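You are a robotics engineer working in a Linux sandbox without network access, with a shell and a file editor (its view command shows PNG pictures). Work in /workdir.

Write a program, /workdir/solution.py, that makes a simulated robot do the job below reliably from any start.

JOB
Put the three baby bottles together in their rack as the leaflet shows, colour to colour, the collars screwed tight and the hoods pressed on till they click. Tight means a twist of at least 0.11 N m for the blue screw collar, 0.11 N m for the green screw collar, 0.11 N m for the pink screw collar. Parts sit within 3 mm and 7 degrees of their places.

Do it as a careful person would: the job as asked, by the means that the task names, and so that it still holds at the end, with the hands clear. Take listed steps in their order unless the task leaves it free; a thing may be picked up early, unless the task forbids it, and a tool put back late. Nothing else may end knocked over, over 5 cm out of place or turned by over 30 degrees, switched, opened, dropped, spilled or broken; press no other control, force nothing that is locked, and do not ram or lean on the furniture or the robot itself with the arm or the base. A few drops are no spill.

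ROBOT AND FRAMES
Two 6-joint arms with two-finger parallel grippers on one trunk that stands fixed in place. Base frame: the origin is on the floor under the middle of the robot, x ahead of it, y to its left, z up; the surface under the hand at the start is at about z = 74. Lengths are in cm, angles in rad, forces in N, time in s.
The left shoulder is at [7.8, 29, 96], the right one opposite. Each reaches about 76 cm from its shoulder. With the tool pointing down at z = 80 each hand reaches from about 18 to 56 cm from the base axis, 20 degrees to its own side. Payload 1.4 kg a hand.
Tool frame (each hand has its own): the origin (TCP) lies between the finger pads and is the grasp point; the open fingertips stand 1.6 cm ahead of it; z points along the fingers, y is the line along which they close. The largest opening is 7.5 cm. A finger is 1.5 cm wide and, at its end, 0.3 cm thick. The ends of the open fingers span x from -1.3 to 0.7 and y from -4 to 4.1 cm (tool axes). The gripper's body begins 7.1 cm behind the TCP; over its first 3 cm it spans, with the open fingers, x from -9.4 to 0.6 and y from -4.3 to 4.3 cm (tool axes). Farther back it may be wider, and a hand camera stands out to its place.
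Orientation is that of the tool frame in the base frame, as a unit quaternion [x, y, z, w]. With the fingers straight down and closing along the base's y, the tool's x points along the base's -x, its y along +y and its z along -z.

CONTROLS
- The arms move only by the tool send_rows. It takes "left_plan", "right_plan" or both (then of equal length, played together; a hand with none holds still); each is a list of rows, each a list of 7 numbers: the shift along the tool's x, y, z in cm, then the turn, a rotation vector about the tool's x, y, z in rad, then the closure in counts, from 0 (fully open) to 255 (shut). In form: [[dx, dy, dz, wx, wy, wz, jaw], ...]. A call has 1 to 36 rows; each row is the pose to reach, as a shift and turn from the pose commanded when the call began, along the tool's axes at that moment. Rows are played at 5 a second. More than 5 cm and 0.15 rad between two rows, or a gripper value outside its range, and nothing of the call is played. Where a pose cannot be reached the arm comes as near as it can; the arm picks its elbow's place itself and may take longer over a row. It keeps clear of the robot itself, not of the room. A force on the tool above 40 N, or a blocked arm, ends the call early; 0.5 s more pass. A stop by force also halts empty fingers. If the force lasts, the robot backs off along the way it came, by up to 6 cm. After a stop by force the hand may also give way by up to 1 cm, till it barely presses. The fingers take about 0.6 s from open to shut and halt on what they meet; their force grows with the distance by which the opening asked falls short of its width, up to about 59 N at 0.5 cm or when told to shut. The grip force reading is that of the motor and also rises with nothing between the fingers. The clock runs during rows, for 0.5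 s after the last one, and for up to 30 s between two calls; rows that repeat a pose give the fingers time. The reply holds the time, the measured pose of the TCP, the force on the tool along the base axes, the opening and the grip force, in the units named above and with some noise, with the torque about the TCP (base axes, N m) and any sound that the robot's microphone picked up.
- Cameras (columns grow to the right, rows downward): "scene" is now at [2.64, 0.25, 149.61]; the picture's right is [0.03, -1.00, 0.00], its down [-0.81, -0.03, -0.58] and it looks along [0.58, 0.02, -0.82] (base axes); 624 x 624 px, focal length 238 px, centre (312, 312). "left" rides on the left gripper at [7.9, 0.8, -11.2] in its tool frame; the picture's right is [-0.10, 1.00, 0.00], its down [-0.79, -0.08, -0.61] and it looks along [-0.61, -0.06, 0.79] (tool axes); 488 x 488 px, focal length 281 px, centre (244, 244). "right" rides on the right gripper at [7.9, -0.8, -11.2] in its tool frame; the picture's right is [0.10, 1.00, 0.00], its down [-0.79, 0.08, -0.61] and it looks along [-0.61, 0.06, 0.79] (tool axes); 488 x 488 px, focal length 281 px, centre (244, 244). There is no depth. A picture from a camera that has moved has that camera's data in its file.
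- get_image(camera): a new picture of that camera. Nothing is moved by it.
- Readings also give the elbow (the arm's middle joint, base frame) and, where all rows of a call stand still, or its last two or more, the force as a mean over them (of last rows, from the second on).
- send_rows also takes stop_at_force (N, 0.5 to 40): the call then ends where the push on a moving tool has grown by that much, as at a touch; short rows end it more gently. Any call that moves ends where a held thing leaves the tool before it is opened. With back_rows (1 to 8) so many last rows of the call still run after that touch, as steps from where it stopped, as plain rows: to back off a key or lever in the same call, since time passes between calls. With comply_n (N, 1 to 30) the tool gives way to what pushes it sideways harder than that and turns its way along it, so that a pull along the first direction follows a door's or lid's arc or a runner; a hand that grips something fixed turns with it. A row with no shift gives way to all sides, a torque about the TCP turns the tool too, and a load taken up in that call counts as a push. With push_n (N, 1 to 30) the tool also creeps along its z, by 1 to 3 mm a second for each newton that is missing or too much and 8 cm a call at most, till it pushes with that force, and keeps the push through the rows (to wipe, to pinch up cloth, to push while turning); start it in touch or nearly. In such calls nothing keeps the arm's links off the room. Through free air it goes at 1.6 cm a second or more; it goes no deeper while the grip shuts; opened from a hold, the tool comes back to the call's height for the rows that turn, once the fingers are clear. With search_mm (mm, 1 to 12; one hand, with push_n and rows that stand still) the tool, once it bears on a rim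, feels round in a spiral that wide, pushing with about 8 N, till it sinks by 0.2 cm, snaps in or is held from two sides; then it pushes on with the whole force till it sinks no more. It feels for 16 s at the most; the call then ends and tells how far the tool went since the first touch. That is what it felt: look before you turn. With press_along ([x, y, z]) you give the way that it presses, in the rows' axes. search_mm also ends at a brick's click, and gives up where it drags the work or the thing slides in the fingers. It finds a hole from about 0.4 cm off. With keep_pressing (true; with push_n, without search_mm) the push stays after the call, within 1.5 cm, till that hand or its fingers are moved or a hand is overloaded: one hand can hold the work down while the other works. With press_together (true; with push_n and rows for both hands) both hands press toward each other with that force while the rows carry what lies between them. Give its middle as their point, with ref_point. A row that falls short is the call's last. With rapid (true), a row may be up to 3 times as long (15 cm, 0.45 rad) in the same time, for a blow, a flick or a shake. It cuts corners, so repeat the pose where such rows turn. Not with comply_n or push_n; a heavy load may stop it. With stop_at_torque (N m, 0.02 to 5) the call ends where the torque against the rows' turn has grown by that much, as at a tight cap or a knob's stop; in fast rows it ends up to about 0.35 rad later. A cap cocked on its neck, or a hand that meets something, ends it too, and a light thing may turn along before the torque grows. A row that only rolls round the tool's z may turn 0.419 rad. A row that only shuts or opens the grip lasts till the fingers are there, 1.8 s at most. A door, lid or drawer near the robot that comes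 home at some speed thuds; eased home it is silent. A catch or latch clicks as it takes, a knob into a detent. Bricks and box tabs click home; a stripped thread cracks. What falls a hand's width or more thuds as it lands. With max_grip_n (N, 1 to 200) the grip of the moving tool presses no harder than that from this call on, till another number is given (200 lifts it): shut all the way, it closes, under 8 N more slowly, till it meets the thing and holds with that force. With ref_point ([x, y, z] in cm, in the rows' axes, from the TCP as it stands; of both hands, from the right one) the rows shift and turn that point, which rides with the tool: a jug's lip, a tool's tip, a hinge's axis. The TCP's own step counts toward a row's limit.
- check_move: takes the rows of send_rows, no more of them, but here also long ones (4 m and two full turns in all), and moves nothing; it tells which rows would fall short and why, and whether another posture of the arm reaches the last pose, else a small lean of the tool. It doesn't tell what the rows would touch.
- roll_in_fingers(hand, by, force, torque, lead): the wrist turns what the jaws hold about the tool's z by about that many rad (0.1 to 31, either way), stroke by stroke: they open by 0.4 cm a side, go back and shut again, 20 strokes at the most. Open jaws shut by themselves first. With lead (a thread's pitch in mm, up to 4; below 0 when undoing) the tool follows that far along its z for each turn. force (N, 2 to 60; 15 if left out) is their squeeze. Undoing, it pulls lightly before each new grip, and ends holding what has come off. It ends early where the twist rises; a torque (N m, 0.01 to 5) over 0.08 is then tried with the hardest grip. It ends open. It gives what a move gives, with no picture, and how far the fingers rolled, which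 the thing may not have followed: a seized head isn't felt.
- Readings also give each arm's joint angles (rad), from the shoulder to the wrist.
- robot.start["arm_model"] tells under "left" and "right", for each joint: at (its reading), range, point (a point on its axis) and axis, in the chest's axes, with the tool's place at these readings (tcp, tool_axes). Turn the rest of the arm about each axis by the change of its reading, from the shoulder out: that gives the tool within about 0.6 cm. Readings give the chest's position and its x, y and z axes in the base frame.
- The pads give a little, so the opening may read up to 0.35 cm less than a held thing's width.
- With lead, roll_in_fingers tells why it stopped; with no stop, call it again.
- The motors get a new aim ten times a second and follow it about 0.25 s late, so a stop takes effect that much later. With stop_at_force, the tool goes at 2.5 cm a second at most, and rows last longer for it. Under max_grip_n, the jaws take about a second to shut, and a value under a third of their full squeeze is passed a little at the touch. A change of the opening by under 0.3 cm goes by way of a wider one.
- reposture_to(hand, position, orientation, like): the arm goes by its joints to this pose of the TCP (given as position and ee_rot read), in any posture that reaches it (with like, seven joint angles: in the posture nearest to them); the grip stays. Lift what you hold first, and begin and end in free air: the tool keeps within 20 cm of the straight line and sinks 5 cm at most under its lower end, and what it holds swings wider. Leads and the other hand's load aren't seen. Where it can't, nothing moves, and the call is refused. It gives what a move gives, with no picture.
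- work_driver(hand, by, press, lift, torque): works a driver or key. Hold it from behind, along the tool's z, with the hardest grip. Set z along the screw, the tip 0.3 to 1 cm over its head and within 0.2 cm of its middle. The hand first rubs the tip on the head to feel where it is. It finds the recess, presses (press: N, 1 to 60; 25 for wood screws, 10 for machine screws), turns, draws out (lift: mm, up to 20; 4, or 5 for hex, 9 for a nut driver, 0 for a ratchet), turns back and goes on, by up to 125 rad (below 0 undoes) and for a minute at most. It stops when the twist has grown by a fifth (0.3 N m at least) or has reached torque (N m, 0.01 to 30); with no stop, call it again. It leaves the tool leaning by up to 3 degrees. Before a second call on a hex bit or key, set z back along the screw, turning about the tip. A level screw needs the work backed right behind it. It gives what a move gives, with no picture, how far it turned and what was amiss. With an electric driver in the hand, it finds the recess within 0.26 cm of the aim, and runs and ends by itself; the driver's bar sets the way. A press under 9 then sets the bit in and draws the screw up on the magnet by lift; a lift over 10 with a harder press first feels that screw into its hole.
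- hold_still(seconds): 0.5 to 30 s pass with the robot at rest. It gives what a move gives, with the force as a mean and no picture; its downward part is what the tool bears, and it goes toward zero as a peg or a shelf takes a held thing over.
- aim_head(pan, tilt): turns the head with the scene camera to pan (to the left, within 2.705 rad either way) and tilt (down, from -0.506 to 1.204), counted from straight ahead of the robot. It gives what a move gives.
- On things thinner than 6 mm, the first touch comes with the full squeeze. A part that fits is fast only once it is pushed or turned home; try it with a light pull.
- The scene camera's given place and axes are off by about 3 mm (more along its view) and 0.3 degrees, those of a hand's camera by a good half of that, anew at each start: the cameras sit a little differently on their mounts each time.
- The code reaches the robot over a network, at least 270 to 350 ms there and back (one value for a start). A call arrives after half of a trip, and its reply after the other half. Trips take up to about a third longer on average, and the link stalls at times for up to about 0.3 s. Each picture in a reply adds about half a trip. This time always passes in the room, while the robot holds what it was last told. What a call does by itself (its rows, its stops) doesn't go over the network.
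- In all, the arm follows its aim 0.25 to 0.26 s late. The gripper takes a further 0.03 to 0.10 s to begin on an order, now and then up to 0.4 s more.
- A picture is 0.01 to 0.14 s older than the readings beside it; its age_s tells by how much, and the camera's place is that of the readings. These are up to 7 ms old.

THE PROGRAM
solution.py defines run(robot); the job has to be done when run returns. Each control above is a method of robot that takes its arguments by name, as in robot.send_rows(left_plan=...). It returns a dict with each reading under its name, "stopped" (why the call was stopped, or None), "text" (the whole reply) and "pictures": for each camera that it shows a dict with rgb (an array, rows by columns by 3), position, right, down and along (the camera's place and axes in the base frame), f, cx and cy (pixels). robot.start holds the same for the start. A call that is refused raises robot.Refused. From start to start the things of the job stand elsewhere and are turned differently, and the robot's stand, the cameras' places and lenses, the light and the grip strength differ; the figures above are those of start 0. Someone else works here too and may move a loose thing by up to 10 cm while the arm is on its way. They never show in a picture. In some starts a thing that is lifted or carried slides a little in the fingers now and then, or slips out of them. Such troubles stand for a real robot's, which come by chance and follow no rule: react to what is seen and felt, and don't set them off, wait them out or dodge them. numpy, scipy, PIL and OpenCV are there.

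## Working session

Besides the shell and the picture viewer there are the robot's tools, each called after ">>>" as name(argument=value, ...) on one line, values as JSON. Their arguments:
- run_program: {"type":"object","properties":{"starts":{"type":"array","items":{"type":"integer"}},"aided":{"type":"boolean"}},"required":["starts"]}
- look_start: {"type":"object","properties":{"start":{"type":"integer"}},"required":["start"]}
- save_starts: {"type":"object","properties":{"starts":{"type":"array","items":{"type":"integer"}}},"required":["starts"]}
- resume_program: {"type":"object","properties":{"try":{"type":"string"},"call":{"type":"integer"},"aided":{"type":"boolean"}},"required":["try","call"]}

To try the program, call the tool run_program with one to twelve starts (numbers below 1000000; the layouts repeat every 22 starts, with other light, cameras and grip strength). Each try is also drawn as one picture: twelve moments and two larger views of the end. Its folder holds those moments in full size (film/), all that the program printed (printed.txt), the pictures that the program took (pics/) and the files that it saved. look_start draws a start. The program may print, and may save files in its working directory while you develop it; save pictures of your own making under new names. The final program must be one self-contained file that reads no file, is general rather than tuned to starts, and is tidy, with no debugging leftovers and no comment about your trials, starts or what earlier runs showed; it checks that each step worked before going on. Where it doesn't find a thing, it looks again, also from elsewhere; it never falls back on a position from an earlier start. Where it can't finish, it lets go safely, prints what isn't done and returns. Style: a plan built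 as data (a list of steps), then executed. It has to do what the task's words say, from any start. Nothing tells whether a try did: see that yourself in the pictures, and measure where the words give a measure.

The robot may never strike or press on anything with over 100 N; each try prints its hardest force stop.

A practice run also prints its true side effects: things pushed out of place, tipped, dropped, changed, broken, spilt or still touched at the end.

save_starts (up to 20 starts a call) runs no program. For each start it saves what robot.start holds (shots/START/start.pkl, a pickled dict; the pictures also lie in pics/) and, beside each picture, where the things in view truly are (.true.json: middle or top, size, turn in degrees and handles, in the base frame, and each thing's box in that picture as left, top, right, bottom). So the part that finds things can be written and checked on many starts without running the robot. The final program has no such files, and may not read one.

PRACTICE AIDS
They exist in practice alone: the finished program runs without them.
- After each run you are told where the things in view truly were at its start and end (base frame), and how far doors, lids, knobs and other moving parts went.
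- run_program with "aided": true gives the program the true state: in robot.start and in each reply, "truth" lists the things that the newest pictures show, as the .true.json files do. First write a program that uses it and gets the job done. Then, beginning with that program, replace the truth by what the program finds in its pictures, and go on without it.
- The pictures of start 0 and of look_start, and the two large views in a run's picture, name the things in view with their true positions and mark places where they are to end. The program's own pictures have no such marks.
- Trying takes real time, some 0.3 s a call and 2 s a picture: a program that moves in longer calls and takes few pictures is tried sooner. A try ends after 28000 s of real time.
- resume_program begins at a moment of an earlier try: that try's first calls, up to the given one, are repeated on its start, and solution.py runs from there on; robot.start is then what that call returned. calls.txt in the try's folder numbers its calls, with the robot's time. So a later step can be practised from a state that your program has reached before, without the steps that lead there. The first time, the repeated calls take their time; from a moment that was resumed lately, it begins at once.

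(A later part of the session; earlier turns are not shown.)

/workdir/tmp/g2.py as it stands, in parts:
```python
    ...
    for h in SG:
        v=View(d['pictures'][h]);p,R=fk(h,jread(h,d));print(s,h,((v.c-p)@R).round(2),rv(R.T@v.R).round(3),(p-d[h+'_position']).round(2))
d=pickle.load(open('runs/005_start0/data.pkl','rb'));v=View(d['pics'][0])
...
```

View /workdir/runs/005_start0/film.png

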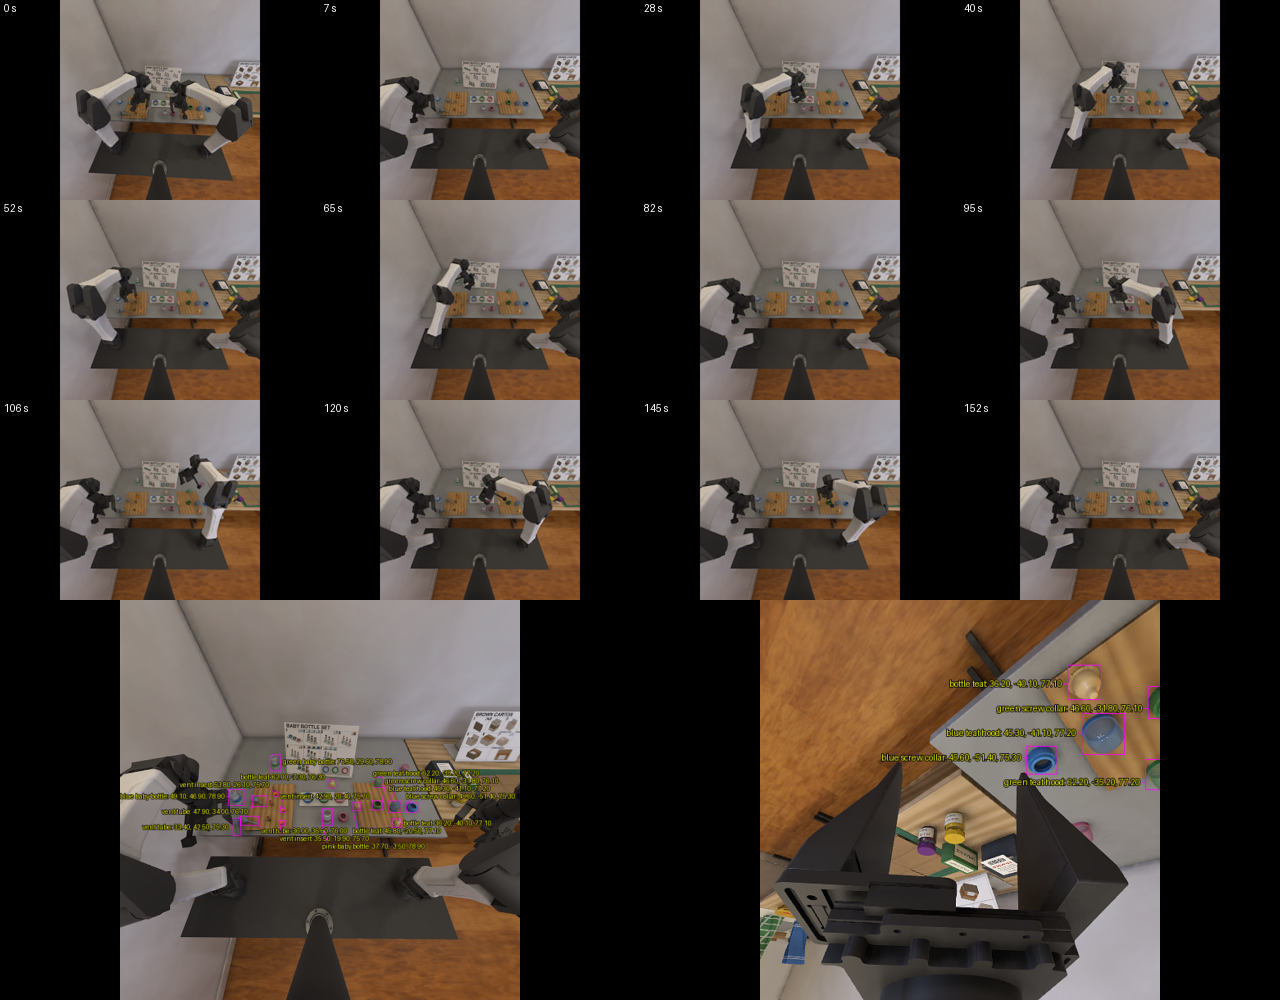

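```bash
mkdir -p /workdir/src && cd /workdir/src && cat > 10_geometry.py <<'E'
import cv2
import numpy as np
from scipy.spatial.transform import Rotation

cv2.setNumThreads(1)

# ---------------------------------------------------------------------------
# Poses are 4 x 4 matrices (cm); every helper takes whole stacks of them.
# ---------------------------------------------------------------------------

TABLE = 74.0
UP = np.array([0.0, 0.0, 1.0])
rad = np.radians


class Trouble(Exception):
    """A step did not go as it should."""


def norm(v):
    return np.sqrt((np.asarray(v) ** 2).sum(-1))


def unit(v):
    return v / (norm(v)[..., None] + 1e-12)


def rot(axis, angle):
    angle = np.asarray(angle, float)
    i, j = (axis + 1) % 3, (axis + 2) % 3
    T = np.zeros(angle.shape + (4, 4))
    T[..., axis, axis] = T[..., 3, 3] = 1
    T[..., i, i] = T[..., j, j] = np.cos(angle)
    T[..., j, i] = np.sin(angle)
    T[..., i, j] = -T[..., j, i]
    return T


def shift(x, y=None, z=None):
    p = np.asarray(x, float) if y is None else np.stack(np.broadcast_arrays(x, y, z), -1)
    T = np.zeros(p.shape[:-1] + (4, 4)) + np.eye(4)
    T[..., :3, 3] = p
    return T


def pos(T):
    return T[..., :3, 3]


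def axes(T):
    return T[..., :3, :3]


def inv(T):
    out = T.copy()
    out[..., :3, :3] = np.swapaxes(axes(T), -1, -2)
    out[..., :3, 3] = -(axes(out) @ pos(T)[..., None])[..., 0]
    return out


def apply(T, points):
    return points @ np.swapaxes(axes(T), -1, -2) + pos(T)[..., None, :]


def turn_matrix(w):
    return Rotation.from_rotvec(np.reshape(w, (-1, 3))).as_matrix().reshape(np.shape(w) + (3,))


def turn_vector(R):
    return Rotation.from_matrix(R.reshape(-1, 3, 3)).as_rotvec().reshape(R.shape[:-1])


def displaced(T, d):
    """T shifted by d[:3] and turned about its own origin by d[3:], in its parent's axes."""
    out = shift(pos(T) + d[..., :3])
    out[..., :3, :3] = turn_matrix(d[..., 3:]) @ axes(T)
    return out


def difference(A, B):
    """The displacement that takes A to B."""
    return np.concatenate([pos(B) - pos(A), turn_vector(axes(B) @ np.swapaxes(axes(A), -1, -2))], -1)


def along(point, axis):
    """A pose at point whose z lies along axis."""
    return shift(point) @ rot(2, np.arctan2(axis[..., 1], axis[..., 0])) @ rot(1, np.arccos(np.clip(axis[..., 2], -1, 1)))


def angle_between(a, b):
    return np.arccos(np.clip((unit(a) * unit(b)).sum(-1), -1, 1))


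def grid(*ranges):
    return np.stack(np.meshgrid(*ranges, indexing="ij"), -1).reshape(-1, len(ranges)).astype(float)


def along_line(corners, step):
    """Points and tangents, about step apart, on a polyline."""
    corners = np.asarray(corners, float)
    points, tangents = [], []
    for a, b in zip(corners[:-1], corners[1:]):
        n = max(1, int(norm(b - a) / step + 0.5))
        points.append(a + (b - a) * ((np.arange(n) + 0.5) / n)[:, None])
        tangents.append(np.tile(unit(b - a), (n, 1)))
    return np.vstack(points), np.vstack(tangents)


# ---------------------------------------------------------------------------
# Kinematics of one arm: swivel, three pitch joints, wrist yaw and wrist roll.
# ---------------------------------------------------------------------------

UPPER_ARM, FOREARM, FOREARM_BEND, WRIST_LINK = 26.4, np.hypot(6, 24.5), np.arctan2(6, 24.5), 7.4
WRIST_TO_TCP = np.array([4.4, 0.0, 16.63])
JOINT_LOW = np.array([-2.5, -1.53, 0.035, -1.536, -1.536, -2.059])
JOINT_HIGH = np.array([2.5, 2.05, 3.05, 1.536, 1.536, 2.059])


def skeleton(base, q):
    """Shoulder, elbow, end of the forearm and wrist."""
    pitch = np.cumsum(q[..., 1:4], -1) - [0, FOREARM_BEND, 0]
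    links = np.array([UPPER_ARM, FOREARM, WRIST_LINK])
    zero = np.zeros(pitch.shape[:-1] + (1,))
    r = 2 + np.concatenate([zero, np.cumsum(links * np.sin(pitch), -1)], -1)
    z = np.concatenate([zero, np.cumsum(links * np.cos(pitch), -1)], -1)
    return base + np.stack([r * np.cos(q[..., :1]), r * np.sin(q[..., :1]), z], -1)


def forward(base, q):
    turn = rot(2, q[..., 0]) @ rot(1, q[..., 1:4].sum(-1)) @ rot(0, q[..., 4]) @ rot(2, q[..., 5])
    return shift(skeleton(base, q)[..., 3, :]) @ turn @ shift(WRIST_TO_TCP)


def backward(base, T):
    """Joint angles for T, and how far (rad) they stay from a limit or a straight elbow."""
    wrist = pos(T) - axes(T) @ WRIST_TO_TCP - base
    swivel = np.arctan2(wrist[..., 1], wrist[..., 0])
    M = rot(2, -swivel) @ T
    pitch = np.arctan2(M[..., 0, 2], M[..., 2, 2]) % (2 * np.pi)
    r = norm(wrist[..., :2]) - 2 - WRIST_LINK * np.sin(pitch)
    z = wrist[..., 2] - WRIST_LINK * np.cos(pitch)
    c = (r * r + z * z - UPPER_ARM ** 2 - FOREARM ** 2) / (2 * UPPER_ARM * FOREARM)
    bend = np.arccos(np.clip(c, -1, 1))
    shoulder = np.arctan2(r, z) - np.arctan2(FOREARM * np.sin(bend), UPPER_ARM + FOREARM * np.cos(bend))
    elbow = bend + FOREARM_BEND
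    q = np.stack([swivel, shoulder, elbow, pitch - shoulder - elbow,
                  -np.arcsin(np.clip(M[..., 1, 2], -1, 1)), np.arctan2(M[..., 1, 0], M[..., 1, 1])], -1)
    margin = np.minimum(q - JOINT_LOW, JOINT_HIGH - q).min(-1)
    return q, np.minimum(margin, np.where(c < 1, 0.4 * bend, 1 - c))


def jacobian(base, q):
    return difference(forward(base, q), forward(base, q + 1e-5 * np.eye(6))).T / 1e-5
E
cat > 20_shapes.py <<'E'
# ---------------------------------------------------------------------------
# Shapes: their visible edges, what they hide and how far a point is from them.
# ---------------------------------------------------------------------------


class Lathe:
    """A body of revolution about z; its outline runs from the bottom axis out, up and in again."""

    CELL, PAD = 0.05, 7.0

    def __init__(self, outline, lines=(), clear=False):
        self.outline = np.array(outline, float)
        self.lines, self.clear = lines, clear
        self.radius, self.height = self.outline.max(0)
        self.middle = np.array([0, 0, self.height / 2])
        self.reach = np.hypot(self.radius, self.height / 2)
        self.runs = np.diff(self.outline, axis=0)
        self.normals = unit(self.runs[:, ::-1] * [1, -1])
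        self.core = self.outline.copy()
        self.core[1:-1] -= 0.012 * (self.normals[1:] + self.normals[:-1])
        size = ((np.array([self.height + 2 * self.PAD, self.radius + self.PAD])) / self.CELL).astype(int)
        solid = cv2.fillPoly(np.zeros(size, "u1"), [np.round((self.outline + [0, self.PAD]) / self.CELL).astype("i4")], 1)
        self.field = self.CELL * (cv2.distanceTransform(1 - solid, cv2.DIST_L2, 5) - cv2.distanceTransform(solid, cv2.DIST_L2, 5))

    def distance(self, points):
        r = np.hypot(points[..., 0], points[..., 1]) / self.CELL + 0.5
        z = (points[..., 2] + self.PAD) / self.CELL + 0.5
        rows, columns = self.field.shape
        return self.field[np.clip(z, 0, rows - 1).astype(int), np.clip(r, 0, columns - 1).astype(int)]

    def hides(self, points, eye):
        """Whether the body lies between each point and the eye."""
        D = unit(eye - points)
        (r0, z0), (dr, dz) = self.core[:-1].T, np.diff(self.core, axis=0).T
        dz = np.where(abs(dz) < 1e-4, 1e-4, dz)
        e, f = r0 + dr / dz * (points[:, 2:] - z0), dr / dz * D[:, 2:]
        a = (D[:, :2] ** 2).sum(1)[:, None] - f * f + 1e-12
        b = (points[:, :2] * D[:, :2]).sum(1)[:, None] - e * f
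        square = b * b - a * ((points[:, :2] ** 2).sum(1)[:, None] - e * e)
        hit = np.zeros(len(points), bool)
        for sign in (-1, 1):
            t = (sign * np.sqrt(np.maximum(square, 0)) - b) / a
            part = (points[:, 2:] + t * D[:, 2:] - z0) / dz
            hit |= ((square > 0) & (part >= 0) & (part <= 1) & (t > 0.06) & (t < norm(eye - points)[:, None])).any(1)
        return hit

    def edges(self, eye, step):
        """Points and tangents of the outline, the creases and the printed lines as the eye sees them."""
        off, bearing = np.hypot(*eye[:2]) + 1e-9, np.arctan2(eye[1], eye[0])
        rows = []

        def circle(r, z, normals, always):
            count = max(6, int(2 * np.pi * r / step))
            a = (np.arange(count) + 0.5) * 2 * np.pi / count
            front, back = (n[0] * (off * np.cos(a) - r) + n[1] * (eye[2] - z) > 0 for n in normals)
            a = a[(front != back) | (front & always)]
            rows.append(np.stack(np.broadcast_arrays(r, z, a, 0.0, 0.0, 1.0), 1))

        for i, (start, run, n) in enumerate(zip(self.outline, self.runs, self.normals)):
            cosine = (start[0] - n[1] * (eye[2] - start[1]) / n[0]) / off if abs(n[0]) > 1e-6 else 2
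            if abs(cosine) < 1:
                points, tangents = along_line([start, start + run], step)
                for sign in (1, -1):
                    rows.append(np.c_[points, np.full(len(points), sign * np.arccos(cosine)), tangents, np.zeros(len(points))])
            if i:
                circle(*start, self.normals[i - 1:i + 1], self.normals[i - 1] @ n < 0.64)
        for r, z in self.lines:
            circle(r, z, [(1, 0), (1, 0)], True)
        r, z, a, dr, dz, round_ = np.vstack(rows).T
        c, s = np.cos(a + bearing), np.sin(a + bearing)
        points, tangents = np.stack([r * c, r * s, z], 1), np.stack([dr * c - round_ * s, dr * s + round_ * c, dz], 1)
        shown = ~self.hides(points, eye)
        return points[shown], tangents[shown]

    def surface(self, step=0.9):
        """Points all over the body."""
        rings = np.vstack([along_line(self.outline, step)[0], self.outline[1:-1]])
        out = []
        for r, z in rings:
            a = np.linspace(0, 2 * np.pi, max(3, int(2 * np.pi * r / step)), endpoint=False)
            out.append(np.stack([r * np.cos(a), r * np.sin(a), z + 0 * a], 1))
        out = np.vstack(out)
        return out[np.unique(np.round(out / step), axis=0, return_index=True)[1]]


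class Slab:
    """A box that stands on z = 0 with its middle over the origin."""

    clear = True

    def __init__(self, *size):
        self.half = np.array(size, float) / 2
        self.height = size[2]
        self.middle, self.reach = self.half * UP, norm(self.half)

    def distance(self, points):
        out = abs(points - self.middle) - self.half
        return norm(np.maximum(out, 0)) + np.minimum(out.max(-1), 0)

    def edges(self, eye, step):
        corners = self.half[:2] * np.array([[1, 1], [-1, 1], [-1, -1], [1, -1], [1, 1]])
        lines = []
        for a, b in zip(corners[:-1], corners[1:]):
            z = 0 if (a + b) @ (eye[:2] - a) > 0 else self.height
            lines.append(along_line([[*a, z], [*b, z]], 2 * step))
        return tuple(map(np.vstack, zip(*lines)))


SHAPES = {
    "bottle": Lathe([(0, 0), (2.53, 0), (2.55, 7.35), (2.1, 8.25), (2.1, 9.8), (1.8, 9.8), (1.8, 8.2), (2.3, 7.2), (2.3, 0.25), (0, 0.25)],
                    lines=[(2.56, 2.6), (2.56, 5.2)], clear=True),
    "tube": Lathe([(0, 0), (0.41, 0), (0.41, 5.33), (1.67, 6.77), (1.67, 7.78), (2.01, 7.78), (2.01, 7.97), (1.24, 7.97), (1.24, 8.92),
                   (0.96, 8.92), (0.96, 7.9), (0, 7.9)]),
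    "insert": Lathe([(0, 0), (0.84, 0), (0.93, 0.85), (1.11, 0.85), (1.11, 1.7), (0, 1.7)]),
    "teat": Lathe([(0, 0), (2.04, 0), (2.04, 0.28), (1.57, 0.28), (1.57, 2.2), (0.97, 2.86), (0.56, 3.42), (0.56, 4.3), (0.47, 4.6), (0, 4.72)]),
    "collar": Lathe([(0, 2.3), (1.58, 2.3), (2.2, 2.2), (2.2, 0), (2.52, 0), (2.53, 1.85), (2.14, 1.85), (2.14, 2.55), (1.58, 2.55), (1.58, 2.31),
                     (0, 2.31)]),
    "hood": Lathe([(0, 0), (2.46, 0), (2.48, 1.4), (2.41, 3.12), (2.16, 4.15), (1.56, 4.74), (0, 4.8)], clear=True),
}
RING = Lathe([(0, 0.6), (3.08, 0.6), (3.08, 2.8), (2.82, 2.8), (2.65, 2.5), (2.65, 0.61), (0, 0.61)])
POST = Lathe([(0, 0.8), (1.0, 0.8), (1.0, 4.8), (0.55, 4.8), (0.55, 2.0), (0, 2.0)])
PLATE, BOARD = Slab(9.5, 28, 0.6), Slab(30, 24.5, 0.8)
RING_PITCH = 9.3


class Thing:
    """A rigid thing: shapes at offsets from one pose, which is in the tool's frame while it is held."""

    def __init__(self, kind, pose, colour=None, pieces=None):
        self.kind, self.colour, self.local = kind, colour, pose
        self.pieces = pieces or [(np.eye(4), SHAPES[kind])]
        self.shape = self.pieces[0][1]
        self.holder = None
        self.seat = None

    def __str__(self):
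        return f"{self.colour} {self.kind}" if self.colour else self.kind

    def pose(self):
        return self.holder.tool() @ self.local if self.holder else self.local

    def middle(self):
        return apply(self.pose(), self.shape.middle[None])[0]

    def nudge(self, d):
        self.local = displaced(self.local, d)

    def distance(self, points):
        return np.min([shape.distance(apply(inv(self.pose() @ offset), points)) for offset, shape in self.pieces], 0)


# The gripper in its tool frame: the outline of a finger (y counts from its pad) and spheres (x, y, z, radius).
FINGER_OUTLINE = np.array([[0.53, 1.36, -2.3], [0.62, 0.57, -0.4], [0.51, 0.39, 1.6], [0.77, 0, 1.6], [-0.67, -0.05, 1.48], [-3.39, 0.32, -0.86]])
FINGER_HULL = np.vstack([FINGER_OUTLINE, [[0.7, 3.3, -5.6], [0.7, 0, -5.6], [-5.3, 0, -3.5], [-9.5, 0, -5.4], [-9.5, 3.0, -5.6]]])
FINGER_POINTS = np.vstack([[[0.7, 0, 1.6], [0.7, 0.38, 1.6], [0, 0.2, 1.6], [-0.8, 0, 1.6], [-0.8, 0.38, 1.6]]] + [along_line(line, step)[0] for line, step in (
    ([[0.7, 0, 1.6], [0.7, 0, -5.5]], 1.0), ([[0.7, 0.38, 1.6], [0.7, 0.6, -0.4], [0.7, 1.4, -2.3], [0.7, 3.0, -5.5]], 0.9),
    ([[-0.8, 0, 1.6], [-5.5, 0, -3.5], [-9.5, 0, -5.4]], 1.2), ([[-0.8, 0.38, 1.6], [-3.0, 0.7, -0.8], [-5.5, 1.7, -3.5], [-9.0, 2.8, -5.4]], 1.2),
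    ([[-0.4, 0.5, 0.6], [-2.0, 1.6, -2.5], [-4.0, 3.0, -5.5]], 1.4))])
HAND_SPHERES = np.vstack([
    np.c_[grid(np.linspace(-9, 0, 5), np.linspace(-3.6, 3.6, 5), [-6.4]), np.full(25, 1.1)],
    np.c_[grid([-8, -4.4, -0.8], [-2.8, 2.8], [-7.8]), np.full(6, 2.0)],
    [[-4.4, 0, z, 3.6] for z in (-10.5, -13.5, -16.5, -19)],
    [[x, 0, -12.2, 1.4] for x in (0, 2, 4, 6)]])


def finger_points(points, width):
    return np.vstack([(points + [0, width / 2, 0]) * [1, side, 1] for side in (1, -1)])
E
cat > 30_view.py <<'E'
# ---------------------------------------------------------------------------
# Pictures, and one Gaussian estimate of all poses that they correct.
# ---------------------------------------------------------------------------


class Estimate:
    """The joint covariance of everything that can be nudged."""

    def __init__(self):
        self.blocks, self.cov = {}, np.zeros((0, 0))

    def reset(self, item, cov, tied_to=None):
        """Forget what was known of item; tied_to is (other item, matrix) if its error follows another's."""
        cov = np.diag(np.square(cov)) if np.ndim(cov) == 1 else cov
        if item not in self.blocks:
            self.blocks[item] = slice(len(self.cov), len(self.cov) + len(cov))
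            self.cov = np.pad(self.cov, (0, len(cov)))
        block = self.blocks[item]
        self.cov[block] = self.cov[:, block] = 0
        if tied_to:
            other, link = self.blocks[tied_to[0]], tied_to[1]
            self.cov[block] = link @ self.cov[other]
            self.cov[:, block] = self.cov[:, other] @ link.T
        self.cov[block, block] += cov + 1e-10 * np.eye(len(cov))

    def loosen(self, item, cov, keep=1.0):
        block = self.blocks[item]
        self.cov[block] *= np.reshape(keep, (-1, 1))
        self.cov[:, block] *= keep
        self.cov[block, block] += np.diag(np.square(cov)) if np.ndim(cov) == 1 else cov

    def of(self, item):
        return self.cov[self.blocks[item], self.blocks[item]]

    def nudge(self, d):
        for item, block in self.blocks.items():
            item.nudge(d[block])


class Mount:
    """How a camera sits off its given place, in its own axes."""

    def __init__(self):
        self.offset = np.eye(4)

    def nudge(self, d):
        self.offset = displaced(self.offset, d)


class View:
    """One picture. With an arm it is that hand's, and follows the estimate of the hand's pose."""

    def __init__(self, picture, mount, arm=None):
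        self.rgb, self.mount, self.arm = picture["rgb"], mount, arm
        u, _, vt = np.linalg.svd(np.array([picture["right"], picture["down"], picture["along"]]).T)
        self.given = shift(picture["position"])
        self.given[:3, :3] = u @ vt
        if arm:
            self.q, self.width = arm.q.copy(), arm.width
            self.given = inv(forward(arm.base, arm.q)) @ self.given
        self.f, self.centre, self.size = picture["f"], np.array([picture["cx"], picture["cy"]]) - 0.5, len(self.rgb)
        r, g, b = np.moveaxis(np.log(cv2.GaussianBlur(self.rgb.astype("f4"), (0, 0), 0.6) + 12), -1, 0)
        self.tones = np.dstack([(r + g + b) / 3, 1.5 * (r - g), 1.2 * ((r + g) / 2 - b)])
        self.locate()
        self.cover = np.zeros((self.size, self.size), "u1")
        if arm:
            self.mask_gripper()

    def locate(self):
        self.tool = self.arm.tool(self.q) if self.arm else np.eye(4)
        self.pose = self.tool @ self.given @ self.mount.offset
        self.eye = pos(self.pose)

    def mask_gripper(self):
        """Mark the fingers with 1 and the gripper's body with 2."""
        body = grid([-9.7, 0.7], [-4.6, 4.6], [-5.4, -9.5])
        for value, hull in [(1, half) for half in np.split(finger_points(FINGER_HULL, self.width), 2)] + [(2, body)]:
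            hull = cv2.convexHull(np.round(self.project(apply(self.tool, hull))).astype("i4"))
            cv2.fillConvexPoly(self.cover, hull, value)
            cv2.polylines(self.cover, [hull], True, value, 9)
        self.cover[int(0.82 * self.size):, int(0.15 * self.size):int(0.85 * self.size)] = 2

    def project(self, points, pose=None):
        local = apply(inv(self.pose if pose is None else pose), points)
        return self.centre + self.f * local[..., :2] / np.maximum(local[..., 2:], 0.5)

    def rays(self, pixels):
        flat = (np.asarray(pixels, float) - self.centre) / self.f
        return np.concatenate([flat, np.ones(flat.shape[:-1] + (1,))], -1) @ axes(self.pose).T

    def on_plane(self, pixels, z):
        rays = self.rays(pixels)
        return self.eye + rays * (z - self.eye[2]) / np.minimum(rays[..., 2:], -1e-3)

    def sample(self, image, pixels):
        flat = pixels.reshape(-1, pixels.shape[-2], 2).astype("f4")
        return cv2.remap(image, flat, None, cv2.INTER_LINEAR, borderMode=cv2.BORDER_REPLICATE).reshape(pixels.shape[:-1] + image.shape[2:])

    def shows(self, points):
        """Whether points fall in the picture and clear of the gripper."""
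        pixels = self.project(points)
        inside = ((pixels > 3) & (pixels < self.size - 4)).all(-1) & ((points - self.eye) @ self.pose[:3, 2] > 2)
        column, row = np.moveaxis(np.clip(pixels + 0.5, 0, self.size - 1).astype(int), -1, 0)
        cover = self.cover[row, column]
        if self.arm:
            between = abs((points - pos(self.tool)) @ self.tool[:3, 1]) < self.width / 2 + 0.3 * (self.arm.held is not None)
            cover = np.where((cover == 1) & between, 0, cover)
        return inside & (cover == 0)

    def normals(self, points, tangents):
        pixels = self.project(points)
        return pixels, unit(self.project(points + 0.01 * tangents) - pixels)[..., ::-1] * [1, -1]

    def find_edges(self, pixels, normals, reach):
        """Distance along each normal to the likeliest edge in the picture, and that edge's strength."""
        steps = np.arange(-reach - 1.5, reach + 1.6, 0.5)
        line, side = pixels[:, None] + normals[:, None] * steps[:, None], normals[:, None, ::-1] * [-1, 1]
        tones = sum(self.sample(self.tones, line + k * side) for k in (-1, 0, 1)) / 3
        slope, steps = norm(tones[:, 2:] - tones[:, :-2]), steps[1:-1]
        peak = (slope[:, 1:-1] >= slope[:, :-2]) & (slope[:, 1:-1] > slope[:, 2:])
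        score = peak * np.sqrt(np.minimum(slope[:, 1:-1], 0.2)) * np.exp(-0.5 * (steps[1:-1] / (0.8 * reach)) ** 2)
        best, each = score.argmax(1) + 1, np.arange(len(score))
        before, top, after = (slope[each, best + k] for k in (-1, 0, 1))
        return steps[best] + 0.25 * np.clip((before - after) / (before - 2 * top + after - 1e-9), -1, 1), top * (score.max(1) > 0)

    def edge_field(self, blur):
        """The direction of the edges round each pixel, as a doubled angle."""
        dx, dy = (cv2.Sobel(self.tones, -1, k, 1 - k) / 8 for k in (1, 0))
        xx, xy, yy = (dx * dx).sum(2), (dx * dy).sum(2), (dy * dy).sum(2)
        return cv2.GaussianBlur(np.dstack([xx - yy, 2 * xy]) / (xx + yy + 0.03 ** 2)[..., None], (0, 0), blur)

    def agreement(self, field, pixels, normals):
        """How well edges with these normals lie on the picture's edges."""
        found = self.sample(field, pixels)
        nx, ny = normals[..., 0], normals[..., 1]
        return ((nx * nx - ny * ny) * found[..., 0] + 2 * nx * ny * found[..., 1]) * ((pixels > 0) & (pixels < self.size)).all(-1)

    def outline(self, thing, others=(), spacing=4.0):
        """The edges of a thing that this picture should show, in the thing's own frame."""
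        pose, found = thing.pose(), [np.zeros((0, 6))]
        for offset, shape in thing.pieces:
            eye = apply(inv(pose @ offset), self.eye[None])[0]
            far = norm(eye - shape.middle)
            if far > shape.reach and angle_between((shape.middle - eye) @ axes(pose @ offset).T, self.pose[:3, 2]) > 1.0 + shape.reach / far:
                continue
            points, tangents = shape.edges(eye, spacing * far / self.f)
            found.append(np.c_[apply(offset, points), tangents @ axes(offset).T])
        found = np.vstack(found)
        points = apply(pose, found[:, :3])
        shown = self.shows(points)
        for other in others:
            for offset, shape in other.pieces:
                if isinstance(shape, Lathe) and (other is not thing or len(thing.pieces) > 1) and shown.any():
                    back = inv(other.pose() @ offset)
                    local, eye = apply(back, points), apply(back, self.eye[None])[0]
                    near = shown & (norm(np.cross(shape.middle - local, unit(eye - local))) < shape.reach)
                    if near.any():
                        shown[near] = ~shape.hides(local[near], eye)
        return found[shown, :3], found[shown, 3:]
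E
```

```text
(no output)
```

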